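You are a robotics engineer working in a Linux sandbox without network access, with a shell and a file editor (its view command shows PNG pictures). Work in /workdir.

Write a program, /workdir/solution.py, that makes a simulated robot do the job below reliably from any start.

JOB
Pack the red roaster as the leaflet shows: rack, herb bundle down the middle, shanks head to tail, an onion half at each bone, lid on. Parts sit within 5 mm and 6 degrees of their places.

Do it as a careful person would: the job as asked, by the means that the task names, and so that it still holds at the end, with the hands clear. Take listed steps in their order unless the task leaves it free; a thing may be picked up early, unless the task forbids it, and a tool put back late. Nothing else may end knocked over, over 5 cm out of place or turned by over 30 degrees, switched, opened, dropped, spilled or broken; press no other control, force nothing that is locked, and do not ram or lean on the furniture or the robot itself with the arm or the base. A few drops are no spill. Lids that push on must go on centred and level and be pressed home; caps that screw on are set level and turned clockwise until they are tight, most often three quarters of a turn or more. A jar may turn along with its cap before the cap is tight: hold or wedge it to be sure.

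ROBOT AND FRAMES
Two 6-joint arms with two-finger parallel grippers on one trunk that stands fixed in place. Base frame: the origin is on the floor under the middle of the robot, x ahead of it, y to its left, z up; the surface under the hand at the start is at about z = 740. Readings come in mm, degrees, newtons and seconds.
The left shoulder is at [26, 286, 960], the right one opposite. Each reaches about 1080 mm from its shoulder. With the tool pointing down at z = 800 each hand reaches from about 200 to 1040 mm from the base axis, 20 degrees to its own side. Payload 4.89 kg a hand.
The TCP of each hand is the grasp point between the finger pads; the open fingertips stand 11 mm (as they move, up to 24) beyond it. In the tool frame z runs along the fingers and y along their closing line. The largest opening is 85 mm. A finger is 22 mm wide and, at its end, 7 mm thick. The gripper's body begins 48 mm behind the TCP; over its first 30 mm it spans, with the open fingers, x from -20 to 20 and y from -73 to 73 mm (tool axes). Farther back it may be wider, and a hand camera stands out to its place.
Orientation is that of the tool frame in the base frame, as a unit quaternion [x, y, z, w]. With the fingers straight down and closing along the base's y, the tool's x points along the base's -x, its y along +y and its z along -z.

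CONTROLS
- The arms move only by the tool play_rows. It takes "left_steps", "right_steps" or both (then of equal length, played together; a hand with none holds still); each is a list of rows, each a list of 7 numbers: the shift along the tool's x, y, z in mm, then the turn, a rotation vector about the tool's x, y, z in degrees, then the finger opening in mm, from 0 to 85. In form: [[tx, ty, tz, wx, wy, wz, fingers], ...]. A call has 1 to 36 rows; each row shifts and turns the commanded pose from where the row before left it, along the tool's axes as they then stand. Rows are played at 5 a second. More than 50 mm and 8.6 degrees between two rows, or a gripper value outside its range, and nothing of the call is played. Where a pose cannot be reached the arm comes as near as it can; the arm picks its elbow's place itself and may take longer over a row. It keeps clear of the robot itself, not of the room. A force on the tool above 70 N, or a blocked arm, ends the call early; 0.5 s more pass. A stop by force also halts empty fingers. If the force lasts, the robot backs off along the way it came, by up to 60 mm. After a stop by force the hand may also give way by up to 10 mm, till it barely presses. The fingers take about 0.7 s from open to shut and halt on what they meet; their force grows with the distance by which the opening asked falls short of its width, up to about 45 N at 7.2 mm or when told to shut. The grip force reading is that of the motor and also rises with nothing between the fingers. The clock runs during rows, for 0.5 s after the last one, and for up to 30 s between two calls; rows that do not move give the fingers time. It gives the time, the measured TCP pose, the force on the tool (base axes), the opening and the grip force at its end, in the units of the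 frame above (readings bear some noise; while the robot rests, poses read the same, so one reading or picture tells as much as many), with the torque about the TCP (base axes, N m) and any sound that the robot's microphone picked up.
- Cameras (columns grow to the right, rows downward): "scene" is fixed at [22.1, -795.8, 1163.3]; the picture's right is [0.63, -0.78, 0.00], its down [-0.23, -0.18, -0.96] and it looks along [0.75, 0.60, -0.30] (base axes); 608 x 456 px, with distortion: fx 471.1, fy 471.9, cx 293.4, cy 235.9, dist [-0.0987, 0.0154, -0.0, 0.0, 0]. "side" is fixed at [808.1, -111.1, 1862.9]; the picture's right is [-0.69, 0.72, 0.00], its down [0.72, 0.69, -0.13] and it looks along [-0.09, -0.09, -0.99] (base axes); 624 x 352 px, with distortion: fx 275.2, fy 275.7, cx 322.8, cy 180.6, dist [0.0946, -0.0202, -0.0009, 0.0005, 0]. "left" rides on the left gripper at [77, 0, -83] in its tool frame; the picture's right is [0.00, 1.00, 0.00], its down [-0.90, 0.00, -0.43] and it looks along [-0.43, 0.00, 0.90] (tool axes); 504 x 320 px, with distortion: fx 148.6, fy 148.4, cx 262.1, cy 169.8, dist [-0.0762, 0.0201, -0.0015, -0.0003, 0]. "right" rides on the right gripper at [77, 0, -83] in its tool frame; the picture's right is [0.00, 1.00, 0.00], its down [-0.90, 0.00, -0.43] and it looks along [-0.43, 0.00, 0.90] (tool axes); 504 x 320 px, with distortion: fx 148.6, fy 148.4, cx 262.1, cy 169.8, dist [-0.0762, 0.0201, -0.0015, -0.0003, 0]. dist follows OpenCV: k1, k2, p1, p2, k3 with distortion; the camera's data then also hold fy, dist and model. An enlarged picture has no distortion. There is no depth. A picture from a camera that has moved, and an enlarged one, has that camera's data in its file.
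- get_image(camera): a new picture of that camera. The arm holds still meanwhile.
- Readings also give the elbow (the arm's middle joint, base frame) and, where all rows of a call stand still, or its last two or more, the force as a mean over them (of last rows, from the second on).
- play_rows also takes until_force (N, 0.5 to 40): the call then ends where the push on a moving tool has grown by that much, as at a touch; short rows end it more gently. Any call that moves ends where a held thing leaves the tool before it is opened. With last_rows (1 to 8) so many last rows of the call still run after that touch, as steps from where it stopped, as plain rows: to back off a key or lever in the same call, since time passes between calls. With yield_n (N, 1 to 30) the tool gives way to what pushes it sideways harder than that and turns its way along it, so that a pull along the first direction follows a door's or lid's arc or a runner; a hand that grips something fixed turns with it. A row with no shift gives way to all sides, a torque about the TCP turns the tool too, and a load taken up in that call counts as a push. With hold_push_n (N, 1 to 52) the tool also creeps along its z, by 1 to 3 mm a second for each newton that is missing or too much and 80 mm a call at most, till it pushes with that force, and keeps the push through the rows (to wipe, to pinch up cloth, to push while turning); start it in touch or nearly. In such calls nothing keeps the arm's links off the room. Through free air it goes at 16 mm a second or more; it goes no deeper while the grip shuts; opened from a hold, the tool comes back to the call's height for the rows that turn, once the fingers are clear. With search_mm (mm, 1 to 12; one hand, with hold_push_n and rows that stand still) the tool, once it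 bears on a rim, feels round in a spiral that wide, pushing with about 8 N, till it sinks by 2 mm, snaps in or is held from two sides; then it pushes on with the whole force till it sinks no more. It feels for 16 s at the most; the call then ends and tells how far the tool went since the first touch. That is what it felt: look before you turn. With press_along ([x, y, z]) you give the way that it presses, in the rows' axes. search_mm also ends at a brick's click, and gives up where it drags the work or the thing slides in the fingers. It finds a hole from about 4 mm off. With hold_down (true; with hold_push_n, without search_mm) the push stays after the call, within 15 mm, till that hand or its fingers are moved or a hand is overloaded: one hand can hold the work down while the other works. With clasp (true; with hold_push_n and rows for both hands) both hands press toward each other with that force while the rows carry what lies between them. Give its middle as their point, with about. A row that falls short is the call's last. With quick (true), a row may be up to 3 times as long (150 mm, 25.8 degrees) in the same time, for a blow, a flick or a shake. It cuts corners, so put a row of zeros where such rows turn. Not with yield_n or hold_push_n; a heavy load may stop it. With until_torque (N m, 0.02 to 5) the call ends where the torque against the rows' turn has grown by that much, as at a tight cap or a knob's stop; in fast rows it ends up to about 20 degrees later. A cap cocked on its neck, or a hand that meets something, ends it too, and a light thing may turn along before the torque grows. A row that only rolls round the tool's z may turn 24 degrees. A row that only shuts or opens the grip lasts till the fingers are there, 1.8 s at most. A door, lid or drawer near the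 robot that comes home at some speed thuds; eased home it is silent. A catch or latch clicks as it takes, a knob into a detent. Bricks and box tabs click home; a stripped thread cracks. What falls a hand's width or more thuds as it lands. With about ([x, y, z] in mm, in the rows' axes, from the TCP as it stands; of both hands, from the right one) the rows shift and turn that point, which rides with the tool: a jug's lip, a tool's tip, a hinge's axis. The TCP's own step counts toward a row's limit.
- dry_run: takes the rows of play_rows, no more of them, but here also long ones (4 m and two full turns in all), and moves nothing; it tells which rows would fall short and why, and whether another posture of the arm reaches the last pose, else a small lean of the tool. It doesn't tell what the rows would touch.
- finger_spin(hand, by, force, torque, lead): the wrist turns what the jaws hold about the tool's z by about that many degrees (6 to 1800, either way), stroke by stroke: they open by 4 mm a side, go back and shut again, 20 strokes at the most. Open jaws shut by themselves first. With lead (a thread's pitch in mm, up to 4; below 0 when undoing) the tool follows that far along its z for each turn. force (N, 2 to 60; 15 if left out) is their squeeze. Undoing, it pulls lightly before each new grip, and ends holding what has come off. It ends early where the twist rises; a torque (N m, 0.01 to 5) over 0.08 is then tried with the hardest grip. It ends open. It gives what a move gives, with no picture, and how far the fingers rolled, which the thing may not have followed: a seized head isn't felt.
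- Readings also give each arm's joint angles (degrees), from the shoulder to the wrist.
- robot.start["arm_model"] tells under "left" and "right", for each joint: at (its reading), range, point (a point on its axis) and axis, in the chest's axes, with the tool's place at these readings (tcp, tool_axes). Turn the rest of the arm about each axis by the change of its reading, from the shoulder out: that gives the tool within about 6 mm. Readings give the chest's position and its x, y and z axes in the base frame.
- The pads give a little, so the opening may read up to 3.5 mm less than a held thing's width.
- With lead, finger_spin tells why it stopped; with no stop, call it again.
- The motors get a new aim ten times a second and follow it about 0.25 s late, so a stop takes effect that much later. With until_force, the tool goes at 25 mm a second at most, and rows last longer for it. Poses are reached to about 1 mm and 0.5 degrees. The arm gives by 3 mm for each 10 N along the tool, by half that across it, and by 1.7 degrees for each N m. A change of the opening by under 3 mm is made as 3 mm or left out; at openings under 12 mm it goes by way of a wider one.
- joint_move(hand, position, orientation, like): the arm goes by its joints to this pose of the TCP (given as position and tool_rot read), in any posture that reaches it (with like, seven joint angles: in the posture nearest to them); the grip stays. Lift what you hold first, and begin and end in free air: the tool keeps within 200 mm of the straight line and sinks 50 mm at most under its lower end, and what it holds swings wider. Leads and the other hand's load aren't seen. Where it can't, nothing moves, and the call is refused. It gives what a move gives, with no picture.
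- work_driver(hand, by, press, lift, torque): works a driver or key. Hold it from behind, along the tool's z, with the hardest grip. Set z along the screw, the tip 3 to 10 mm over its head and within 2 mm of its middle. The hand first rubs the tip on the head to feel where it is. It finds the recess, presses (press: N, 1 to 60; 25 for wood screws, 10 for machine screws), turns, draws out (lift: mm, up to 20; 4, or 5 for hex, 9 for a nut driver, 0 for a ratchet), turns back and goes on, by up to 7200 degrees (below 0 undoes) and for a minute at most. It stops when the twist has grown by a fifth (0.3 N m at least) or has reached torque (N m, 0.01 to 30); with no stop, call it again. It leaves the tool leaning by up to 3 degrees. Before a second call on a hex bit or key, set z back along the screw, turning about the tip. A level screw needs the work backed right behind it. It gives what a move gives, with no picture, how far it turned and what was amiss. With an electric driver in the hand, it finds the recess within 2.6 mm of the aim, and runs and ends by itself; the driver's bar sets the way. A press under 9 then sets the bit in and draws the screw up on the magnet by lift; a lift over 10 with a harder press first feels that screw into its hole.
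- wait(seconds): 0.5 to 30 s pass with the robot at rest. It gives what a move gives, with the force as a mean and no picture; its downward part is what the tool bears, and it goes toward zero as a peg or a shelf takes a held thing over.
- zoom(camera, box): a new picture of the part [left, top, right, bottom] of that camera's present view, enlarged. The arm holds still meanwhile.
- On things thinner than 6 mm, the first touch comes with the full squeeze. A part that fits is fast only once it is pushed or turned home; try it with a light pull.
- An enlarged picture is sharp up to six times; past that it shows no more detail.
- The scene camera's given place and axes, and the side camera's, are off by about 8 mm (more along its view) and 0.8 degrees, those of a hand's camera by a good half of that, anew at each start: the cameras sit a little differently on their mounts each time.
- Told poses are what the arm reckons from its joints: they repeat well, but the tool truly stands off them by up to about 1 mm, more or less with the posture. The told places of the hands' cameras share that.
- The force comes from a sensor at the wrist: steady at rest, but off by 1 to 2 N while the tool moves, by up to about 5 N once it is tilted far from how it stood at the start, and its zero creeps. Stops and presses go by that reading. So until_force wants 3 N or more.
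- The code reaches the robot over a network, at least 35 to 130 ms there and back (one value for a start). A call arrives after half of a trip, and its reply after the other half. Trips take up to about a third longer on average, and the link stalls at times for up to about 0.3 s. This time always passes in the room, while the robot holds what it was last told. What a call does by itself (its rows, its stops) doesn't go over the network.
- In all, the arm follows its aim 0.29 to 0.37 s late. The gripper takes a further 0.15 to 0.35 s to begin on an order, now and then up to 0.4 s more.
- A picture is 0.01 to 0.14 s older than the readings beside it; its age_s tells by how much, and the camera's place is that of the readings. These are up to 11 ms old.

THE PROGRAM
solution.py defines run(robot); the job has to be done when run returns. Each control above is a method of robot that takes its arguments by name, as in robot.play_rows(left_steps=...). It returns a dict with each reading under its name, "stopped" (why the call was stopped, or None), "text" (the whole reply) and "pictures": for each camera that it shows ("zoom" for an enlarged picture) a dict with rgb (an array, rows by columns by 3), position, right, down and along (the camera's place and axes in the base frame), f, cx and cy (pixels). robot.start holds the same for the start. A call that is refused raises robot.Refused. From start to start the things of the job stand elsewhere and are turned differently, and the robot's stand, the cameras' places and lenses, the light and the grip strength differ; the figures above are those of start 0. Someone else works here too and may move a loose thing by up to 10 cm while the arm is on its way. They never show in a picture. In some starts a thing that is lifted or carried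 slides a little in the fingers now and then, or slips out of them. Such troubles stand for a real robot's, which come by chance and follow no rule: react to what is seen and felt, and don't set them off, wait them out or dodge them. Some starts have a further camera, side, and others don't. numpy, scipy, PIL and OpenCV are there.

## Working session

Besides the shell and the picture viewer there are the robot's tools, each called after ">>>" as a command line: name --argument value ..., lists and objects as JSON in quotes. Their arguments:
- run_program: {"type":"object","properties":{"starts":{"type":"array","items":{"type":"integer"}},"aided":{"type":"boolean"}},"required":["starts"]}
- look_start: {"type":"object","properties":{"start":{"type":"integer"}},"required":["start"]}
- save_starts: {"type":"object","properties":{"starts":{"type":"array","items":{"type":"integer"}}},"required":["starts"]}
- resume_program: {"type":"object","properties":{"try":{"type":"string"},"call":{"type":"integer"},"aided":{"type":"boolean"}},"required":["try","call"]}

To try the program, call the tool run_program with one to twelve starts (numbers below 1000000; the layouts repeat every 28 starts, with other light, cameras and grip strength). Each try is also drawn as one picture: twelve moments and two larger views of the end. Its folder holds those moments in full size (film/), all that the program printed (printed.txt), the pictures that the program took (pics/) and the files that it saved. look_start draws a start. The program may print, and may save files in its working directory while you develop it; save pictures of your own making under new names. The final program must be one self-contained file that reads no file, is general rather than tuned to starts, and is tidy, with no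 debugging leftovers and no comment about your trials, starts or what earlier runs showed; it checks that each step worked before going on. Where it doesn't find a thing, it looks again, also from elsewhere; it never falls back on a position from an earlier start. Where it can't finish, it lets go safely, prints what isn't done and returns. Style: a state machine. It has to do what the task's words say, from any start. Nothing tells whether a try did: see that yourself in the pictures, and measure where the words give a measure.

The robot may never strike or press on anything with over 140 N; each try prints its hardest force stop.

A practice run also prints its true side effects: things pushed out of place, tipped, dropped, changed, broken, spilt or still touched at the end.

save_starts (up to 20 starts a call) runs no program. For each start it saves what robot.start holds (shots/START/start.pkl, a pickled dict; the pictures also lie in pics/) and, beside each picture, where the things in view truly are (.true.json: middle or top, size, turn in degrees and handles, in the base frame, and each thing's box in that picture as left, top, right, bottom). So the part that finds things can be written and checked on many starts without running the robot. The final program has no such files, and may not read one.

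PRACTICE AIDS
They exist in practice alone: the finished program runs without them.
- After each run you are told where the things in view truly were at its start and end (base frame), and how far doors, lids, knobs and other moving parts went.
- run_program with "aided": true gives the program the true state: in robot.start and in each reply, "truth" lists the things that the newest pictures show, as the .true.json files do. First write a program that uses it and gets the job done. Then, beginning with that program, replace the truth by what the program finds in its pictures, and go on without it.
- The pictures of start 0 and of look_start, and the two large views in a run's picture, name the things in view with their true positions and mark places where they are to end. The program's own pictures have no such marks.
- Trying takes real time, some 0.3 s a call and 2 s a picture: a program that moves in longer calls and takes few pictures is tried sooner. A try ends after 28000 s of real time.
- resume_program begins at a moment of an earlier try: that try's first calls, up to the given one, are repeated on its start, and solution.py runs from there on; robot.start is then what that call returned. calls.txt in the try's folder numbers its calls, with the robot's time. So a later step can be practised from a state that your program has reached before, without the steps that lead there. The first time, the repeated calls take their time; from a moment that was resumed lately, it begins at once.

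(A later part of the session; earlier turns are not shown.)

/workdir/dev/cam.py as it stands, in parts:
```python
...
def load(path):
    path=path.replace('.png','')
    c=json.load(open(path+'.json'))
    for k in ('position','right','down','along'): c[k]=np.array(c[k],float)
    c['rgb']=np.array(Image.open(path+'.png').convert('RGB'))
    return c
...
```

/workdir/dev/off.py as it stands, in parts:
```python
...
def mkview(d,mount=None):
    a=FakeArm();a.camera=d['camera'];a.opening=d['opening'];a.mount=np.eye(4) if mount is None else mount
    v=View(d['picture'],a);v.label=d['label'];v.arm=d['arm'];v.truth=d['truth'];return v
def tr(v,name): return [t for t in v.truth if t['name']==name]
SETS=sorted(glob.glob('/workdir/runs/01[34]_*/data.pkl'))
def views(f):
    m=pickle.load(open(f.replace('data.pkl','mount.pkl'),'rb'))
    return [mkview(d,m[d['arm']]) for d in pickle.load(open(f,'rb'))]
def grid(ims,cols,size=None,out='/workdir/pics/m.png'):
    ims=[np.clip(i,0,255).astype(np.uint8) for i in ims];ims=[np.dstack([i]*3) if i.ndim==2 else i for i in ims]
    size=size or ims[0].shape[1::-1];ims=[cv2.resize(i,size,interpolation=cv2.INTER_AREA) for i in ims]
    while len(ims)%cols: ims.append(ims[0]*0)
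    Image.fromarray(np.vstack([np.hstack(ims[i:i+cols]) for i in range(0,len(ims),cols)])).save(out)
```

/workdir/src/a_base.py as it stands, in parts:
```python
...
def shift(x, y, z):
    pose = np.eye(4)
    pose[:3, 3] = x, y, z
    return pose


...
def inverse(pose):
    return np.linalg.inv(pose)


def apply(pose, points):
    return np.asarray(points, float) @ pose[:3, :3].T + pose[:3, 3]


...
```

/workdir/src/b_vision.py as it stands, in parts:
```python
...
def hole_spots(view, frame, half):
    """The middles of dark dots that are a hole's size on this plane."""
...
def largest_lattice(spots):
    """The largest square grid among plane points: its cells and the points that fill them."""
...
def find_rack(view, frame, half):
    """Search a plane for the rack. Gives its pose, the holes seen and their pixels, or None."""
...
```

```bash
cd /workdir && ls && ls src dev runs && cat src/a_base.py
```

```text
dev
pics
runs
shots
solution.py
src
start0
tab.py
dev:
cal.py
cam.py
carve.py
clear.py
clear2.py
clear3.py
fitrim.py
fitshank.py
g.py
holes.py
leaf.py
leafcam.npy
lib0.py
mont.py
off.py
orbit0.pkl
rect.py
shankC.npy
t1.py
tab2.py
tex.npy
x1.py
x2.py
x3.py
x4.py
x5.py
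x6.py
x7.py
x8.py
x9.py

runs:
002_start1
004_start0
005_start0
006_start0
007_start0
008_start0
009_start0
010_start0
011_start0
012_start0
013_start30
014_start56
014_start61
014_start62
014_start63
014_start64
014_start71
014_start72
014_start75
014_start77
014_start81

src:
a_base.py
b_vision.py
"""Pack the red roaster as its leaflet shows: rack, herb bundle, shanks, onion halves, lid.

Both hand cameras are calibrated on the holes of the rack. Every part is found by fitting its
shape to pictures from these cameras, taken with a grasp that keeps the gripper off its
neighbours, watched in the hand, set down and measured again. Food that the right arm cannot
take straight to its place is first put on a free spot of the table and stood upright there.

Lengths are in mm, angles in degrees, and a pose is a 4 x 4 matrix.
"""
import itertools

import cv2
import numpy as np
from scipy.ndimage import gaussian_filter1d, map_coordinates
from scipy.optimize import least_squares
from scipy.spatial import cKDTree
from scipy.spatial.transform import Rotation


# ---------------------------------------------------------------------------------------------
# Poses

def shift(x, y, z):
    pose = np.eye(4)
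    pose[:3, 3] = x, y, z
    return pose


def twist(vector):
    """The pose of a shift (first three numbers) and a rotation vector (last three)."""
    pose = shift(*vector[:3])
    pose[:3, :3] = cv2.Rodrigues(np.radians(np.asarray(vector[3:6], float)))[0]
    return pose


def untwist(pose):
    return np.r_[pose[:3, 3], Rotation.from_matrix(pose[:3, :3]).as_rotvec(degrees=True)]


def turn_x(angle):
    return twist((0, 0, 0, angle, 0, 0))


def turn_y(angle):
    return twist((0, 0, 0, 0, angle, 0))


def turn_z(angle):
    return twist((0, 0, 0, 0, 0, angle))


def level(x, y, z, yaw=0.0):
    return shift(x, y, z) @ turn_z(yaw)


def placed(pose, position):
    """The orientation of pose, at another position."""
    pose = pose.copy()
    pose[:3, 3] = position
    return pose


def inverse(pose):
    return np.linalg.inv(pose)


def apply(pose, points):
    return np.asarray(points, float) @ pose[:3, :3].T + pose[:3, 3]


def wrap(angle, period=360.0):
    return (angle + period / 2) % period - period / 2


def yaw_of(pose):
    return np.degrees(np.arctan2(pose[1, 0], pose[0, 0]))


def roll_of(pose):
    return np.degrees(np.arctan2(pose[2, 1], pose[2, 2]))


def pitch_of(pose):
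    return -np.degrees(np.arcsin(np.clip(pose[2, 0], -1, 1)))


def tilt_of(pose):
    return np.degrees(np.arccos(np.clip(pose[2, 2], -1, 1)))


def unit(vectors):
    return vectors / np.maximum(np.linalg.norm(vectors, axis=-1, keepdims=True), 1e-9)


def gap(a, b):
    """How far apart two poses are in the plane of the table."""
    return float(np.linalg.norm(a[:2, 3] - b[:2, 3]))


def oval(half_x, half_y, power, count):
    """Points round a superellipse."""
    angle = np.linspace(0, 2 * np.pi, count, endpoint=False)
    x, y = half_x * np.cos(angle), half_y * np.sin(angle)
    size = (np.abs(x / half_x) ** power + np.abs(y / half_y) ** power) ** (1 / power)
    return np.c_[x / size, y / size, np.zeros(count)]


# ---------------------------------------------------------------------------------------------
# The gripper, in the tool frame

DOWN = turn_y(180)


def fingertip(opening):
    """How far the fingertips stand beyond the TCP."""
    return np.sqrt(57.5 ** 2 - (opening / 2 - 5.5) ** 2) - 33.0


def finger_blocks(opening):
    """The links of one finger as convex blocks: half their width in x, and corners in y, z."""
    inner, tip, closed = opening / 2, fingertip(opening), 85.0 - opening
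    knuckle = (inner + 31, tip - 47)
    crank = (68 - 0.0013 * closed ** 2, -87.5 + 0.3 * closed)
    return [
        (11.0, [(inner, tip), (inner + 7.5, tip), (inner + 7.5, tip - 37.5), (inner, tip - 37.5)]),
        (7.5, [(inner + 7, tip - 6.5), (inner + 13.5, tip - 6.5), (inner + 13.5, tip - 38),
               (inner + 7, tip - 38)]),
        (14.0, [(inner + 4, tip - 39), knuckle, crank, (19, -83), (7, -80), (inner, tip - 46)]),
        (19.5, [(0.7 * inner + 9, tip - 60), (19, -83), (7, -80), (0.7 * inner - 3, tip - 60)]),
        (15.0, [(0, -48), (17, -48), (42, -84), (0, -84)]),
    ]


# ---------------------------------------------------------------------------------------------
# Pictures

class View:
    """One enlarged picture from a hand camera."""

    def __init__(self, picture, arm):
        self.rgb = np.asarray(picture["rgb"])
        self.focal, self.centre = picture["f"], np.array([picture["cx"], picture["cy"]])
        self.told = camera_pose(picture)
        self.tool = self.told @ inverse(arm.camera)
        self.opening = arm.opening
        self.size = np.array(self.rgb.shape[1::-1])
        self.colour = cv2.GaussianBlur(self.rgb.astype(np.float32), (0, 0), 0.7)
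        self.remount(arm.mount)

    def remount(self, mount):
        """Use this correction of the camera's told pose; mark what the fingers leave in sight."""
        self.pose = self.told @ mount
        self.eye = self.pose[:3, 3]
        self.free = np.ones(self.rgb.shape[:2], np.uint8)
        for half, corners in finger_blocks(self.opening):
            block = np.array([(x + dx, y + dy, z + dz) for y, z in corners for x in (-half, half)
                              for dx, dy, dz in 1.5 * np.r_[np.eye(3), -np.eye(3)]])
            for side in (1, -1):
                fill_hull(self.free, self.project(apply(self.tool, block * [1, side, 1])), 0)

    def project(self, points, pose=None):
        pose = self.pose if pose is None else pose
        local = (points - pose[:3, 3]) @ pose[:3, :3]
        return self.focal * local[..., :2] / np.maximum(local[..., 2:], 5.0) + self.centre

    def rays(self, pixels):
        flat = (np.asarray(pixels, float) - self.centre) / self.focal
        return flat @ self.pose[:3, :2].T + self.pose[:3, 2]

    def on_plane(self, pixels, z):
        rays = self.rays(pixels)
        return self.eye + rays * (z - self.eye[2]) / np.minimum(rays[..., 2:], -1e-3)

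    def mm_per_pixel(self, points):
        return (points - self.eye) @ self.pose[:3, 2] / self.focal

    def sees(self, pixels):
        return sample(self.free, pixels, order=0) > 0


def camera_pose(picture):
    pose = shift(*picture["position"])
    axes = np.array([picture["right"], picture["down"], picture["along"]], float).T
    pose[:3, :3] = Rotation.from_matrix(axes).as_matrix()
    return pose


def sample(image, pixels, order=1):
    """The values of an image at these pixels, zero outside it."""
    if image.ndim == 3:
        return np.stack([sample(image[..., k], pixels) for k in range(image.shape[2])], -1)
    return map_coordinates(image, [pixels[..., 1], pixels[..., 0]], order=order)


def fill_hull(image, pixels, value):
    corners = np.round(np.clip(pixels, -2e4, 2e4) * 8).astype(np.int32)
    cv2.fillConvexPoly(image, cv2.convexHull(corners), value, shift=3)


# ---------------------------------------------------------------------------------------------
# The arms

TABLE = 740.0
TRAVEL = TABLE + 170.0      # height of the TCP at which a hand and its load pass over everything


class Retry(Exception):
    """The step did not go as planned: look afresh and do it again."""


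class GiveUp(Exception):
    """The job cannot be finished."""


class Arm:
    """Moves one arm and takes its pictures."""

    def __init__(self, robot, name):
        self.robot, self.name = robot, name
        self.side = 1 if name == "left" else -1
        self.reading = robot.start
        self.shoulder = np.add(robot.start["chest position"],
                               robot.start["arm_model"][name]["point"][0])
        picture = robot.start["pictures"][name]
        self.camera = inverse(self.pose) @ camera_pose(picture)
        self.lens = picture["f"], np.array([picture["cx"], picture["cy"]])
        self.frame = np.array(np.shape(picture["rgb"])[1::-1])
        self.mount = np.eye(4)
        self.asked = 85.0

    @property
    def pose(self):
        pose = shift(*self.reading[self.name + "_position"])
        pose[:3, :3] = Rotation.from_quat(self.reading[self.name + "_tool_rot"]).as_matrix()
        return pose

    @property
    def opening(self):
        return self.reading[self.name + "_width"]

    @property
    def squeeze(self):
        return self.reading[self.name + "_finger_force"]

    def bearing(self, point):
        """The direction from the shoulder to a point."""
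        return np.degrees(np.arctan2(*(point - self.shoulder)[1::-1]))

    def reach(self, pose):
        """What is left of the arm's reach (mm) and the last joint's angle, at a tool pose."""
        axis = pose[:3, 2]
        wrist = pose[:3, 3] - 242.0 * axis - self.shoulder
        heading = np.arctan2(wrist[1], wrist[0]) + self.side * np.arcsin(
            134.0 / max(np.hypot(wrist[0], wrist[1]), 135.0))
        ahead = np.array([np.cos(heading), np.sin(heading), 0.0])
        link = unit(np.array([-axis[2] * ahead[0], -axis[2] * ahead[1], axis @ ahead]))
        elbow_span = wrist - 100.0 * link
        spin = np.arctan2(pose[:3, 1] @ link, -pose[:3, 0] @ link)
        return 816.0 - np.hypot(elbow_span @ ahead, elbow_span[2]), -np.degrees(spin)

    def reaches(self, pose, margin=6.0):
        spare, spin = self.reach(pose)
        return spare > margin and abs(spin) < 168.0

    def path(self, start, goal, step, turn):
        """Poses along a straight way on which the last joint keeps within its range."""
        def split(pose):
            lean = np.cross([0, 0, -1.0], pose[:3, 2])
            lean = unit(lean) * np.degrees(np.arccos(np.clip(-pose[2, 2], -1, 1)))
            yaw = yaw_of(twist(np.r_[0, 0, 0, -lean]) @ pose @ DOWN)
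            usual = self.bearing(pose[:3, 3]) + self.reach(pose)[1]
            return np.r_[pose[:3, 3], lean, usual + wrap(yaw - usual)]

        first, last = split(start), split(goal)
        change = last - first
        angle = np.hypot(np.linalg.norm(change[3:6]), change[6]) + 0.2 * np.linalg.norm(change[3:6])
        count = int(max(1, np.ceil(np.linalg.norm(change[:3]) / step), np.ceil(angle / turn)))
        return [twist(q[:6]) @ turn_z(q[6]) @ DOWN for q in np.linspace(first, last, count + 1)[1:]]

    def play(self, poses, **options):
        """Play rows through these poses. Returns why the arm stopped early, or None."""
        poses = [self.pose] + list(poses)
        rows = [[*map(float, untwist(inverse(a) @ b)), float(self.asked)]
                for a, b in zip(poses, poses[1:])]
        for first in range(0, len(rows), 36):
            steps = {self.name + "_steps": rows[first:first + 36]}
            self.reading = self.robot.play_rows(**steps, **options)
            if self.reading["stopped"]:
                return self.reading["stopped"]
        return None

    def move(self, *goals, step=45.0, turn=7.5, **options):
        poses = [self.pose]
        for goal in goals:
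            poses += self.path(poses[-1], goal, step, turn)
        return self.play(poses[1:], **options)

    def fingers(self, opening):
        self.asked = float(np.clip(opening, 0.0, 85.0))
        rows = [[0.0] * 6 + [self.asked]] * 3
        self.reading = self.robot.play_rows(**{self.name + "_steps": rows})

    def within_reach(self, pose):
        """The pose, drawn toward the shoulder as far as the arm needs."""
        for _ in range(40):
            spare = self.reach(pose)[0]
            if spare > 6.0:
                break
            pose = shift(*unit(self.shoulder - pose[:3, 3])[:2] * (8.0 - spare), 0) @ pose
        return pose

    def picture(self, points):
        """An enlarged picture that holds these points."""
        local = apply(inverse(self.pose @ self.camera @ self.mount), points)
        pixels = self.lens[0] * local[:, :2] / np.maximum(local[:, 2:], 5.0) + self.lens[1]
        low, high = np.clip([pixels.min(0), pixels.max(0)], 0, self.frame)
        half = self.frame / 2 * np.clip(((high - low) / self.frame).max(), 1 / 6, 1.0)
        middle = np.clip((low + high) / 2, half, self.frame - half)
        box = [int(round(edge)) for edge in (*(middle - half), *(middle + half))]
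        return View(self.robot.zoom(camera=self.name, box=box)["pictures"]["zoom"], self)

    def viewpoint(self, point, distance, slant=8.0, aside=0.0, swing=0.0):
        """A tool pose from which the camera sees a point clear of the fingers.

        The camera stands back from the point by the angle slant, and more where the reach needs
        it. aside moves it sideways by an angle, and swing turns the whole round the point.
        """
        point = np.asarray(point, float)
        bearing = self.bearing(point) + self.side * 9.0
        for extra in range(0, 400, 4):
            back = min(slant + extra, 52.0)
            ease = max(0.0, 1 - max(0, extra - 20) / 60)
            frame = level(*point, bearing + swing * ease)
            away = distance + max(0, slant + extra - 52.0) * 4
            eye = apply(frame @ turn_y(-back) @ turn_x(-aside), [0, 0, away])
            pose = frame @ turn_y(min(0.0, 13.0 - back)) @ DOWN
            pose = placed(pose, eye - pose[:3, :3] @ self.camera[:3, 3])
            pose[2, 3] = max(pose[2, 3], TRAVEL - 25.0)
            if self.reaches(pose, 12.0):
                break
        return self.within_reach(pose)


def ball(point, radius, rise=None):
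    """Points round a place, to frame a picture with."""
    rise = radius if rise is None else rise
    ring = oval(radius, radius, 2, 12) + np.asarray(point, float)
    return np.r_[ring, [np.add(point, [0, 0, rise]), np.add(point, [0, 0, -rise])]]
```

```bash
cd /workdir && cat src/b_vision.py && cat dev/off.py && cat dev/t1.py
```

```text
# ---------------------------------------------------------------------------------------------
# Fitting a pose to what is seen

LOOSE = (40, 40, 40, 40, 40, 40)        # how far a fit may leave its first guess, in the part's axes
FLAT = (40, 40, 0.05, 0.02, 0.02, 40)


def sight_planes(view, pixels, normals):
    """The planes through the camera and these short lines in its picture: normals and offsets."""
    along = np.c_[-normals[:, 1], normals[:, 0]]
    planes = unit(np.cross(view.rays(pixels), view.rays(pixels + along)))
    return planes, planes @ view.eye


def settle(pose, points, planes, offsets, guess, leeway, scale):
    """The pose that lays the part's points into their planes. Also gives each point's miss."""
    stiff = 1 / np.square(leeway)
    for _ in range(4):
        miss = (apply(pose, points) * planes).sum(1) - offsets
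        local = planes @ pose[:3, :3]
        slope = np.c_[local, np.radians(np.cross(points, local))]
        weight = 0.25 / (1 + (miss / scale) ** 2) ** 2
        step = np.linalg.solve((slope.T * weight) @ slope + np.diag(stiff),
                               -(slope.T * weight) @ miss - stiff * untwist(inverse(guess) @ pose))
        pose = pose @ twist(step)
    return pose, (apply(pose, points) * planes).sum(1) - offsets


def find_edges(view, points, normals, span):
    """Where the picture turns from strong colour to pale, within span mm along each normal."""
    pixels = view.project(points)
    offsets = np.linspace(-span - 3, span + 3, 61)
    pace = offsets[1] - offsets[0]
    per_mm = normals / view.mm_per_pixel(points)[:, None]
    probes = pixels[:, None] + per_mm[:, None] * offsets[:, None]
    profile = sample(view.colour[..., 1:].min(2), probes)
    blur = max(0.8, span / 6, np.median(view.mm_per_pixel(points))) / pace
    rise = gaussian_filter1d(profile, blur, order=1, mode="nearest") * blur * 2.5
    contrast = rise / (gaussian_filter1d(profile, blur, mode="nearest") + 10)
    hidden = gaussian_filter1d(1.0 - view.sees(probes), blur, mode="nearest") > 0.05
    peak = (rise >= np.roll(rise, 1, 1)) & (rise > np.roll(rise, -1, 1))
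    usable = peak & ~hidden & (np.abs(offsets) <= span)
    best = np.argmax(usable * contrast * np.exp(-0.5 * (offsets / span) ** 2), 1).clip(1, 59)
    row = np.arange(len(points))
    before, top, after = (rise[row, best + k] for k in (-1, 0, 1))
    fine = (0.5 * (before - after) / np.minimum(before - 2 * top + after, -1e-6)).clip(-1, 1)
    found = usable[row, best] & (contrast[row, best] > 0.22)
    return pixels + per_mm * (offsets[best] + fine * pace)[:, None], found, ~hidden[:, 30]


def fit_outline(shape, views, guess, leeway=LOOSE, spans=(12, 8, 5, 3, 2.5), start=None):
    """Fit a shape's outline to pictures. Gives the pose and the share of the outline that fits."""
    pose, share = guess if start is None else start, 0.0
    for span in spans:
        points, planes, offsets, in_sight = [], [], [], 0
        for view in views:
            outline, normals = shape.outline(view, pose)
            if len(outline) < 5:
                continue
            pixels, found, visible = find_edges(view, apply(pose, outline), normals, span)
            plane, offset = sight_planes(view, pixels[found], normals[found])
            points.append(outline[found])
            planes.append(plane)
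            offsets.append(offset)
            in_sight += (visible | found).sum()
        if sum(map(len, points)) < 15:
            return pose, 0.0
        pose, miss = settle(pose, np.concatenate(points), np.concatenate(planes),
                            np.concatenate(offsets), guess, leeway, max(1.2, span / 2))
        share = (np.abs(miss) < shape.slack).sum() / max(in_sight, 40)
    return pose, share


def rectify(view, frame, half, pace):
    """The picture as it lies on a frame's x-y plane, and which of its pixels were in sight."""
    x, y = (np.arange(-size, size + pace / 2, pace) for size in half)
    points = apply(frame, np.stack([*np.meshgrid(x, y), np.zeros((len(y), len(x)))], -1))
    pixels = view.project(points).astype(np.float32)
    fine = pace / max(view.mm_per_pixel(frame[:3, 3]), 0.05)
    colour = cv2.GaussianBlur(view.colour, (0, 0), fine / 2) if fine > 2 else view.colour
    image = cv2.remap(colour, pixels, None, cv2.INTER_LINEAR, borderMode=cv2.BORDER_REPLICATE)
    return image, cv2.remap(view.free, pixels, None, cv2.INTER_NEAREST) > 0, points


def hues(colour):
    """How much more red, and more blue, than green there is, as logarithms."""
    logs = np.log(colour + 6.0)
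    return logs[..., 0] - logs[..., 1], logs[..., 2] - logs[..., 1]


def ramp(value, low, high):
    return np.clip((value - low) / (high - low), 0, 1)


# ---------------------------------------------------------------------------------------------
# The rack, known by its holes. Its frame lies in the top of its plate, x along its length.

HOLE_PITCH = 18.0
HOLES = np.array([(i, j) for i in range(-5, 6) for j in range(-3, 4)
                  if abs(i) + abs(j) <= 6 and (j or abs(i) < 4)])
PLATE = 9.2                 # top of the plate over the rack's feet


def hole_spots(view, frame, half):
    """The middles of dark dots that are a hole's size on this plane."""
    pace = 0.6
    image, in_sight, points = rectify(view, frame, half, pace)
    shade = np.log(image.mean(2) + 8)
    ring = cv2.circle(np.zeros((21, 21), np.uint8), (10, 10), 10, 1, 1)
    depth = cv2.erode(cv2.GaussianBlur(shade, (0, 0), 1.2), ring) - cv2.GaussianBlur(shade, (0, 0), 2)
    clear = cv2.erode(in_sight.astype(np.uint8), ring, borderValue=0) > 0
    peaks = (depth == cv2.dilate(depth, np.ones((15, 15)))) & (depth > 0.1) & clear
    grid = np.stack(np.mgrid[-8:9, -8:9][::-1], -1)
    spots = []
    for row, column in zip(*np.nonzero(peaks)):
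        patch = shade[row - 8:row + 9, column - 8:column + 9]
        dark = np.clip((shade[row, column] - patch) / depth[row, column] + 0.75, 0, 0.4)
        dark *= np.linalg.norm(grid, axis=-1) < 8.5
        middle = (dark[..., None] * grid).sum((0, 1)) / dark.sum() * pace
        spots.append(points[row, column] + frame[:3, :2] @ middle)
    return np.reshape(spots, (-1, 3))


def largest_lattice(spots):
    """The largest square grid among plane points: its cells and the points that fill them."""
    best = np.zeros((0, 2), int), np.zeros(0, int)
    if len(spots) < 12:
        return best
    tree = cKDTree(spots)
    for seed in range(len(spots)):
        distance, near = tree.query(spots[seed], 5)
        if seed in best[1] or distance[1] < 11 or distance[4] > 27:
            continue
        steps = spots[near[1:]] - spots[seed]
        second = steps[np.argmax(steps[0, 0] * steps[:, 1] - steps[0, 1] * steps[:, 0])]
        mapping = np.r_[np.c_[steps[0], second, spots[seed]], [[0, 0, 1]]]
        for size in (1, 2, 3, 5, 7, 10):
            cells = np.array(list(itertools.product(range(-size, size + 1), repeat=2)))
            miss, index = tree.query(cv2.perspectiveTransform(cells[None] * 1.0, mapping)[0])
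            cells, index = cells[miss < 3], index[miss < 3]
            mapping = cv2.findHomography(cells * 1.0, spots[index])[0] if len(cells) > 5 else None
            if mapping is None:
                break
        if mapping is not None and len(cells) > len(best[0]):
            best = cells, index
    return best


def hole_points(cells):
    return np.c_[cells * HOLE_PITCH, np.zeros(len(cells))]


def fit_holes(view, guess, points, pixels, leeway=LOOSE):
    planes, offsets = zip(*(sight_planes(view, pixels, np.tile(normal, (len(pixels), 1)))
                            for normal in np.eye(2)))
    pose = guess
    for scale in (30, 3, 0.7):
        pose, miss = settle(pose, np.r_[points, points], np.concatenate(planes),
                            np.concatenate(offsets), guess, leeway, scale)
    good = np.hypot(*miss.reshape(2, -1)) < 1.2
    return pose, points[good], pixels[good]


def find_rack(view, frame, half):
    """Search a plane for the rack. Gives its pose, the holes seen and their pixels, or None."""
    spots = hole_spots(view, frame, half)
    cells, index = largest_lattice(apply(inverse(frame), spots)[:, :2])
    if len(cells) < 24:
        return None
    known = set(map(tuple, HOLES))
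    layouts = [turned - np.round(turned.mean(0)).astype(int) + offset
               for turned in (cells, cells[:, ::-1] * [1, -1])
               for offset in itertools.product(range(-3, 4), repeat=2)]
    hits = [np.array([tuple(cell) in known for cell in layout]) for layout in layouts]
    best = np.argmax([hit.sum() - 0.01 * np.abs(layout.mean(0)).sum()
                      for hit, layout in zip(hits, layouts)])
    points, spots = hole_points(layouts[best][hits[best]]), spots[index[hits[best]]]
    axes = np.linalg.lstsq(np.c_[points[:, :2], np.ones(len(points))], spots, rcond=None)[0]
    guess = level(*axes[2], np.degrees(np.arctan2(axes[0, 1], axes[0, 0])))
    pose, points, pixels = fit_holes(view, guess, points, view.project(spots))
    if abs(yaw_of(pose)) > 90:
        pose, points = pose @ turn_z(180), -points
    return (pose, points, pixels) if len(points) >= 24 and pose[2, 3] > TABLE - 15 else None


def calibrate(sightings):
    """The camera's true place on its mount, from pictures of the rack lying flat on the table.

    Gives the correction, the rack's pose and the largest mean miss of any picture, in mm.
    """
    def rack_at(q):
        return level(q[0], q[1], TABLE + PLATE + q[2], q[3])

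    def misses(q):
        for view, points, pixels in sightings:
            world = apply(rack_at(q), points)
            yield (view.project(world, view.told @ twist(q[4:])) - pixels) * view.mm_per_pixel(
                world)[:, None]

    def residuals(q):
        doubts = np.r_[q[2] / 0.3, q[4:7] / 6.0, q[7:] / 0.7]
        return np.r_[np.concatenate(list(misses(q))).ravel(), doubts]

    view, points, pixels = sightings[0]
    flat = np.linalg.lstsq(np.c_[points[:, :2], np.ones(len(points))],
                           view.on_plane(pixels, TABLE + PLATE), rcond=None)[0]
    first = np.r_[flat[2, :2], 0, np.degrees(np.arctan2(flat[0, 1], flat[0, 0])), np.zeros(6)]
    q = least_squares(residuals, first, loss="soft_l1", f_scale=1.0).x
    return twist(q[4:]), rack_at(q), max(np.linalg.norm(miss, axis=1).mean() for miss in misses(q))
import sys,glob,pickle,time,os
from PIL import Image
np_=__import__('numpy');np_.set_printoptions(linewidth=170,suppress=True,precision=2)
exec(open('/workdir/src/a_base.py').read())
for n in ('b_vision','c_shapes','d_plan'):
    if os.path.exists('/workdir/src/%s.py'%n): exec(compile(open('/workdir/src/%s.py'%n).read(),n,'exec'))
class FakeArm: pass
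def mkview(d,mount=None):
    a=FakeArm();a.camera=d['camera'];a.opening=d['opening'];a.mount=np.eye(4) if mount is None else mount
    v=View(d['picture'],a);v.label=d['label'];v.arm=d['arm'];v.truth=d['truth'];return v
def tr(v,name): return [t for t in v.truth if t['name']==name]
SETS=sorted(glob.glob('/workdir/runs/01[34]_*/data.pkl'))
def views(f):
    m=pickle.load(open(f.replace('data.pkl','mount.pkl'),'rb'))
    return [mkview(d,m[d['arm']]) for d in pickle.load(open(f,'rb'))]
def grid(ims,cols,size=None,out='/workdir/pics/m.png'):
    ims=[np.clip(i,0,255).astype(np.uint8) for i in ims];ims=[np.dstack([i]*3) if i.ndim==2 else i for i in ims]
    size=size or ims[0].shape[1::-1];ims=[cv2.resize(i,size,interpolation=cv2.INTER_AREA) for i in ims]
    while len(ims)%cols: ims.append(ims[0]*0)
    Image.fromarray(np.vstack([np.hstack(ims[i:i+cols]) for i in range(0,len(ims),cols)])).save(out)
exec(open('/workdir/dev/off.py').read())
for f in SETS:
    V=[mkview(d) for d in pickle.load(open(f,'rb'))];M={}
    t=tr(V[0],'roasting rack')[0];c=np.array(t['centre'])
    t0=time.time();r=find_rack(V[0],shift(850,-100,749),(350,450));t1=time.time()-t0
    print(f[-17:-9],'survey',None if r is None else ((r[0][:3,3]-c).round(),len(r[1])),round(t1,2))
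    for arm in('right','left'):
        S=[]
        for v in V:
            if v.label=='rack' and v.arm==arm:
                r=find_rack(v,shift(c[0],c[1],749),(150,150))
                if r is None: print('  miss');continue
                S.append((v,r[1],r[2]))
        m,p,e=calibrate(S);M[arm]=m
        print('   ',arm,[len(s[1]) for s in S],untwist(m),'rack err',p[:3,3]-[c[0],c[1],749.2],round(wrap(yaw_of(p)-t['yaw']-90,180),1),round(e,2))
    pickle.dump(M,open(f.replace('data.pkl','mount.pkl'),'wb'))
```

```bash
cd /workdir && cat > dev/t2.py <<'E'
exec(open('/workdir/dev/off.py').read())
for f in SETS:
    V=[mkview(d) for d in pickle.load(open(f,'rb'))]
    t=tr(V[0],'roasting rack')[0];c=np.array(t['centre'])
    out=[]
    for i,v in enumerate(V):
        if v.label=='rack':
            fr=shift(c[0],c[1],749)
            s=hole_spots(v,fr,(150,150));cells,idx=largest_lattice(apply(inverse(fr),s)[:,:2])
            r=find_rack(v,fr,(150,150))
            out.append((len(s),len(cells),None if r is None else (len(r[1]),int(r[0][2,3]))))
    print(f[-17:-9],out)
E
python3 dev/t2.py
```

```text
_start30 [(63, 62, (61, 746)), (59, 56, None), (59, 59, (58, 745)), (58, 58, (58, 746)), (62, 62, (61, 740)), (60, 60, (58, 742)), (62, 59, (57, 743)), (59, 59, (58, 741))]
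_start56 [(62, 62, (61, 748)), (61, 59, (58, 749)), (59, 59, (58, 750)), (58, 58, (58, 750)), (62, 61, None), (60, 60, (59, 740)), (60, 59, (59, 739)), (59, 59, None)]
_start61 [(64, 62, (61, 746)), (59, 56, None), (58, 58, (58, 744)), (58, 58, (58, 745)), (63, 62, (61, 736)), (60, 57, None), (60, 59, (59, 738)), (60, 59, (58, 737))]
_start62 [(62, 59, None), (59, 160, None), (60, 60, (58, 742)), (58, 58, (58, 742)), (62, 62, (61, 740)), (60, 135, None), (60, 60, None), (60, 60, (58, 741))]
_start63 [(64, 61, (61, 746)), (58, 131, None), (60, 60, (58, 745)), (59, 59, (58, 747)), (61, 61, (61, 750)), (59, 59, (59, 751)), (60, 60, (59, 751)), (57, 56, None)]
_start64 [(63, 62, None), (59, 134, None), (58, 131, None), (58, 58, None), (62, 61, None), (60, 135, None), (60, 59, None), (60, 59, (59, 747))]
_start71 [(63, 61, (61, 744)), (56, 134, None), (60, 60, (59, 743)), (54, 54, (54, 744)), (62, 61, (61, 736)), (59, 56, None), (59, 59, (59, 738)), (57, 55, None)]
_start72 [(62, 59, None), (59, 59, (57, 748)), (63, 63, (61, 748)), (59, 134, None), (61, 61, (61, 739)), (59, 59, (59, 741)), (59, 131, None), (55, 55, (54, 742))]
_start75 [(61, 61, None), (59, 59, (58, 738)), (60, 60, (59, 739)), (58, 58, None), (62, 61, (61, 749)), (60, 56, None), (61, 160, None), (57, 95, None)]
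_start77 [(62, 62, (61, 750)), (59, 56, None), (59, 59, (58, 748)), (58, 58, (58, 749)), (62, 62, (61, 747)), (59, 56, None), (59, 185, None), (58, 58, (58, 748))]
_start81 [(61, 61, (61, 749)), (59, 59, (58, 748)), (59, 59, (58, 748)), (58, 58, None), (61, 61, (61, 745)), (59, 59, None), (59, 59, (59, 746)), (60, 60, (58, 746))]
```

```bash
cd /workdir && python3 - <<'E'
s=open('src/b_vision.py').read()
old=s[s.index("        distance, near = tree.query(spots[seed], 5)"):s.index("        for size in (1, 2, 3, 5, 7, 10):")]
new='''        step = spots[tree.query(spots[seed], 2)[1][1]] - spots[seed]
        miss, near = tree.query(spots[seed] + [-step[1], step[0]])
        if seed in best[1] or miss > 3 or not 13 < np.linalg.norm(step) < 24:
            continue
        mapping = np.r_[np.c_[step, spots[near] - spots[seed], spots[seed]], [[0, 0, 1]]]
'''
s=s.replace(old,new)
s=s.replace("if mapping is not None and len(cells) > len(best[0]):","if mapping is not None and len(cells) == len(set(index)) > len(best[0]):")
open('src/b_vision.py','w').write(s)
E
python3 dev/t2.py; python3 dev/t1.py
```

```text
_start30 [(63, 62, (61, 746)), (59, 59, (59, 746)), (59, 59, (58, 745)), (58, 58, (58, 746)), (62, 62, (61, 740)), (60, 60, (58, 742)), (62, 59, (57, 743)), (59, 59, (58, 741))]
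_start56 [(62, 62, (61, 748)), (61, 59, (58, 749)), (59, 59, (58, 750)), (58, 58, (58, 750)), (62, 61, (61, 739)), (60, 60, (59, 740)), (60, 59, (59, 739)), (59, 59, (58, 740))]
_start61 [(64, 62, (61, 746)), (59, 59, (59, 745)), (58, 58, (58, 744)), (58, 58, (58, 745)), (63, 62, (61, 736)), (60, 60, (59, 738)), (60, 59, (59, 738)), (60, 59, (58, 737))]
_start62 [(62, 62, (61, 741)), (59, 59, (59, 742)), (60, 60, (58, 742)), (58, 58, (58, 742)), (62, 62, (61, 740)), (60, 60, (58, 742)), (60, 60, (58, 741)), (60, 60, (58, 741))]
_start63 [(64, 61, (61, 746)), (58, 58, (56, 746)), (60, 60, (58, 745)), (59, 59, (58, 747)), (61, 61, (61, 750)), (59, 59, (59, 751)), (60, 60, (59, 751)), (57, 56, (55, 751))]
_start64 [(63, 62, (61, 749)), (59, 59, (58, 748)), (58, 58, (58, 747)), (58, 58, (58, 749)), (62, 61, (61, 747)), (60, 59, (59, 748)), (60, 59, (59, 747)), (60, 59, (59, 747))]
_start71 [(63, 61, (61, 744)), (56, 56, (55, 742)), (60, 60, (59, 743)), (54, 54, (54, 744)), (62, 61, (61, 736)), (59, 59, (59, 738)), (59, 59, (59, 738)), (57, 57, (57, 738))]
_start72 [(62, 62, (61, 745)), (59, 59, (57, 748)), (63, 63, (61, 748)), (59, 59, (58, 748)), (61, 61, (61, 739)), (59, 59, (59, 741)), (59, 59, (59, 741)), (55, 55, (54, 742))]
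_start75 [(61, 61, (61, 737)), (59, 59, (58, 738)), (60, 60, (59, 739)), (58, 58, (58, 738)), (62, 61, (61, 749)), (60, 59, (59, 750)), (61, 60, (58, 749)), (57, 57, (56, 749))]
_start77 [(62, 62, (61, 750)), (59, 59, (59, 749)), (59, 59, (58, 748)), (58, 58, (58, 749)), (62, 62, (61, 747)), (59, 59, (59, 748)), (59, 59, (58, 747)), (58, 58, (58, 748))]
_start81 [(61, 61, (61, 749)), (59, 59, (58, 748)), (59, 59, (58, 748)), (58, 58, (58, 750)), (61, 61, (61, 745)), (59, 59, (59, 746)), (59, 59, (59, 746)), (60, 60, (58, 746))]
_start30 survey (array([ -4.,   5., -27.]), 57) 0.21
    right [61, 59, 58, 58] [-1.64  2.47 -2.86 -0.2  -0.32  0.26] rack err [-0.2  -0.14  1.58] -0.7 0.22
    left [61, 58, 57, 58] [ 1.9  -0.14 -9.54 -0.09 -0.23  0.16] rack err [1.77 1.82 0.12] -0.4 0.18
_start56 survey (array([  4.,  -4., -25.]), 58) 0.17
    right [61, 58, 58, 58] [ 2.28 -2.66 -1.77 -0.07  0.51 -0.28] rack err [-0.49 -0.41  0.51] -0.6 0.24
    left [61, 59, 59, 58] [-1.41  4.75 -7.17 -0.24  0.11  0.07] rack err [ 0.68  0.53 -0.09] -0.7 0.25
_start61 survey (array([ -4.,   0., -30.]), 56) 0.13
    right [61, 59, 58, 58] [ 0.61  3.13 -1.53 -0.44  0.3   0.04] rack err [ 0.42 -1.    0.6 ] -0.7 0.28
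    left [61, 59, 59, 58] [ -2.65   3.62 -12.69   0.04   0.31  -0.26] rack err [-1.41  0.02  0.1 ] -0.6 0.19
_start62 survey (array([  2.,   5., -32.]), 58) 0.13
    right [61, 59, 58, 58] [-1.53  3.49 -8.21  0.07  0.41 -0.55] rack err [0.63 1.02 1.29] 0.9 0.28
    left [61, 58, 58, 58] [-2.31  3.46 -7.13  0.19 -0.27  0.02] rack err [-0.5  -1.42 -0.47] -0.4 0.43
_start63 survey (array([  0.,  -6., -30.]), 53) 0.21
    right [61, 56, 58, 58] [ 1.31  2.53 -0.65 -0.07  0.84  0.02] rack err [-0.16 -1.38 -0.11] 0.1 0.33
    left [61, 59, 59, 55] [ 0.16 -2.77 -0.05  0.01 -0.5  -0.24] rack err [ 1.5   0.72 -0.04] -0.3 0.35
_start64 survey (array([ -1.,  -1., -25.]), 53) 0.13
    right [61, 58, 58, 58] [-0.26  1.28  0.89 -0.01  0.48 -0.28] rack err [-0.48 -0.37  0.06] 0.2 0.33
    left [61, 59, 59, 59] [ 7.68 -0.16 -1.61 -0.12  0.05 -0.14] rack err [-1.35 -1.44 -0.24] -0.4 0.25
_start71 survey (array([ -1.,  -2., -30.]), 51) 0.13
    right [61, 55, 59, 54] [ 1.87  5.36 -1.19 -0.04  0.64 -0.29] rack err [-0.02 -0.4  -0.02] 0.4 0.19
    left [61, 59, 59, 57] [ 0.46  6.69 -8.34  0.19  0.24 -0.31] rack err [ 0.6   0.66 -0.76] 0.6 0.38
_start72 survey (array([  6.,  -2., -28.]), 58) 0.13
    right [61, 57, 61, 58] [ 0.03 -1.5  -5.72  0.27  0.53  0.16] rack err [-0.13  0.14  1.45] 0.6 0.25
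    left [61, 59, 59, 54] [-1.68  2.14 -9.29  0.04  0.2   0.07] rack err [-1.57 -0.93 -0.34] 0.4 0.4
_start75 survey (array([  5.,   3., -36.]), 57) 0.14
    right [61, 58, 59, 58] [ -0.41   4.2  -12.31   0.14  -0.03   0.06] rack err [ 0.34 -0.26  0.94] -0.4 0.35
    left [61, 59, 58, 56] [-2.42  1.49  1.4   0.34  0.29  0.4 ] rack err [-0.63  1.08 -0.07] -0.4 0.21
_start77 survey (array([ -7.,   7., -21.]), 49) 0.21
    right [61, 59, 58, 58] [-1.53  1.44  3.02 -0.31 -0.21 -0.14] rack err [-0.16 -0.43 -0.07] 0.2 0.18
    left [61, 59, 58, 58] [-0.61 -2.99 -3.1  -0.44 -0.17  0.11] rack err [-0.52  1.56  0.02] 0.4 0.23
_start81 survey (array([ -2.,   1., -24.]), 50) 0.13
    right [61, 58, 58, 58] [ 2.49  0.26  1.55 -0.4   0.26  0.12] rack err [0.42 1.83 0.12] -0.5 0.3
    left [61, 59, 59, 58] [ 1.37  1.66 -3.27  0.24  0.15 -0.05] rack err [-0.82 -0.92  0.06] -0.4 0.18
```

```bash
cd /workdir && cat > dev/t3.py <<'E'
exec(open('/workdir/dev/off.py').read())
V=views(SETS[int(sys.argv[1])])
print([(i,v.label,v.arm) for i,v in enumerate(V)])
print(V[13].truth)
grid([V[i].rgb for i in (0,1,6,7,8,13,14,15,16,18,20,22)],3,(504,320))
E
python3 dev/t3.py 2; cat dev/x9.py
```

```text
[(0, 'survey', 'right'), (1, 'survey', 'left'), (2, 'rack', 'right'), (3, 'rack', 'right'), (4, 'rack', 'right'), (5, 'rack', 'right'), (6, 'roaster', 'right'), (7, 'lid', 'right'), (8, 'lid', 'right'), (9, 'rack', 'left'), (10, 'rack', 'left'), (11, 'rack', 'left'), (12, 'rack', 'left'), (13, 'food', 'left'), (14, 'seared lamb shank', 'left'), (15, 'seared lamb shank', 'left'), (16, 'seared lamb shank', 'left'), (17, 'seared lamb shank', 'left'), (18, 'red onion half', 'left'), (19, 'red onion half', 'left'), (20, 'red onion half', 'left'), (21, 'red onion half', 'left'), (22, 'herb bundle', 'left'),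 (23, 'herb bundle', 'left')]
[{'name': 'red roaster', 'centre': [788.0, -135.0, 784.0], 'size': [180.0, 290.0, 88.0], 'yaw': -90.0, 'tilt': 0, 'foot_top_z': [740.0, 828.0]}, {'name': 'roasting rack', 'centre': [724.0, 67.0, 771.0], 'size': [149.0, 219.0, 62.0], 'yaw': 98.0, 'tilt': 0, 'foot_top_z': [740.0, 802.0]}, {'name': 'seared lamb shank', 'centre': [678.0, 317.0, 778.0], 'size': [125.0, 54.0, 52.0], 'yaw': -177.0, 'tilt': 0, 'foot_top_z': [752.0, 804.0]}, {'name': 'red onion half', 'centre': [876.0, 319.0, 766.0], 'size': [46.0, 46.0, 28.0], 'yaw': 40.0, 'tilt': 0, 'foot_top_z': [752.0, 780.0]}, {'name': 'seared lamb shank', 'centre': [675.0, 212.0, 778.0], 'size': [125.0, 54.0, 52.0], 'yaw': -16.0, 'tilt': 0, 'foot_top_z': [752.0, 804.0]}, {'name': 'red onion half', 'centre': [889.0, 159.0, 760.0], 'size': [46.0, 46.0, 28.0], 'yaw': 169.0, 'tilt': 17, 'foot_top_z': [738.0, 781.0]}, {'name': 'herb bundle', 'centre': [983.0, 187.0, 749.0], 'size': [21.0, 90.0, 18.0], 'yaw': -69.0, 'tilt': 0, 'foot_top_z': [740.0, 758.0]}, {'name': 'red roaster lid', 'centre': [779.0, -339.0, 770.0], 'size': [184.0, 254.0, 60.0], 'yaw': -88.0, 'tilt': 0, 'foot_top_z': [740.0, 800.0]}, {'name': 'white prep board', 'centre': [785.0, 255.0, 746.0], 'size': [150.0, 340.0, 12.0], 'yaw': -89.0, 'tilt': 0, 'foot_top_z': [740.0, 752.0]}]

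import pickle
def run(robot):
    L,R=Arm(robot,'left'),Arm(robot,'right')
    data=[];last={}
    zoom=robot.zoom
    class Wrap:
        start=robot.start
        def zoom(s,**k):
            r=zoom(**k);last['r']=r;return r
        def play_rows(s,**k): return robot.play_rows(**k)
    L.robot=R.robot=Wrap()
    known={}
    def shot(a,label,pts,pose):
        stop=a.move(pose);e=untwist(inverse(pose)@a.pose)

        v=a.picture(pts);tr=last['r']['truth']
        data.append(dict(label=label,arm=a.name,camera=a.camera,opening=a.opening,picture=last['r']['pictures']['zoom'],truth=tr))
        return tr
    area=lambda y0,y1:np.array([(x,y,TABLE) for x in(590,1110) for y in(y0,y1)])
    t1=shot(R,'survey',area(-650,150),R.viewpoint([850,-250,TABLE],500,18))
    t2=shot(L,'survey',area(-250,550),L.viewpoint([850,150,TABLE],500,18))
    get=lambda t,n:[np.array(x['centre']) for x in t if x['name']==n]
    park=lambda a:a.move(level(520,a.side*400,1060)@DOWN)
    park(L)
    rack=get(t1,'roasting rack')[0];rack[2]=749
    for sl,asd,sw in((8,0,0),(30,0,-70),(42,0,0),(30,0,70)):
        shot(R,'rack',ball(rack,118,20),R.viewpoint(rack,270,sl,asd,sw))
    ro=get(t1,'red roaster')[0];ro[2]=827
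    shot(R,'roaster',ball(ro,140,0),R.viewpoint(ro,270))
    lid=get(t1,'red roaster lid')[0]
    for asd in(20,-20): shot(R,'lid',ball(lid,145,30),R.viewpoint(lid,320,8,asd))
    park(R)
    for sl,asd,sw in((8,0,0),(30,0,-70),(42,0,0),(30,0,70)):
        t=shot(L,'rack',ball(rack,118,20),L.viewpoint(rack,270,sl,asd,sw))
    t2=shot(L,'food',ball([ro[0]+20,ro[1]+390,TABLE],250,0),L.viewpoint([ro[0]+20,ro[1]+390,TABLE],450,12))
    for n,r in(('seared lamb shank',80),('red onion half',50),('herb bundle',65)):
        for c in get(t2,n):
            for asd in(25,-25): shot(L,n,ball(c,r,30),L.viewpoint(c,230,8,asd))
    pickle.dump(data,open('data.pkl','wb'))
```

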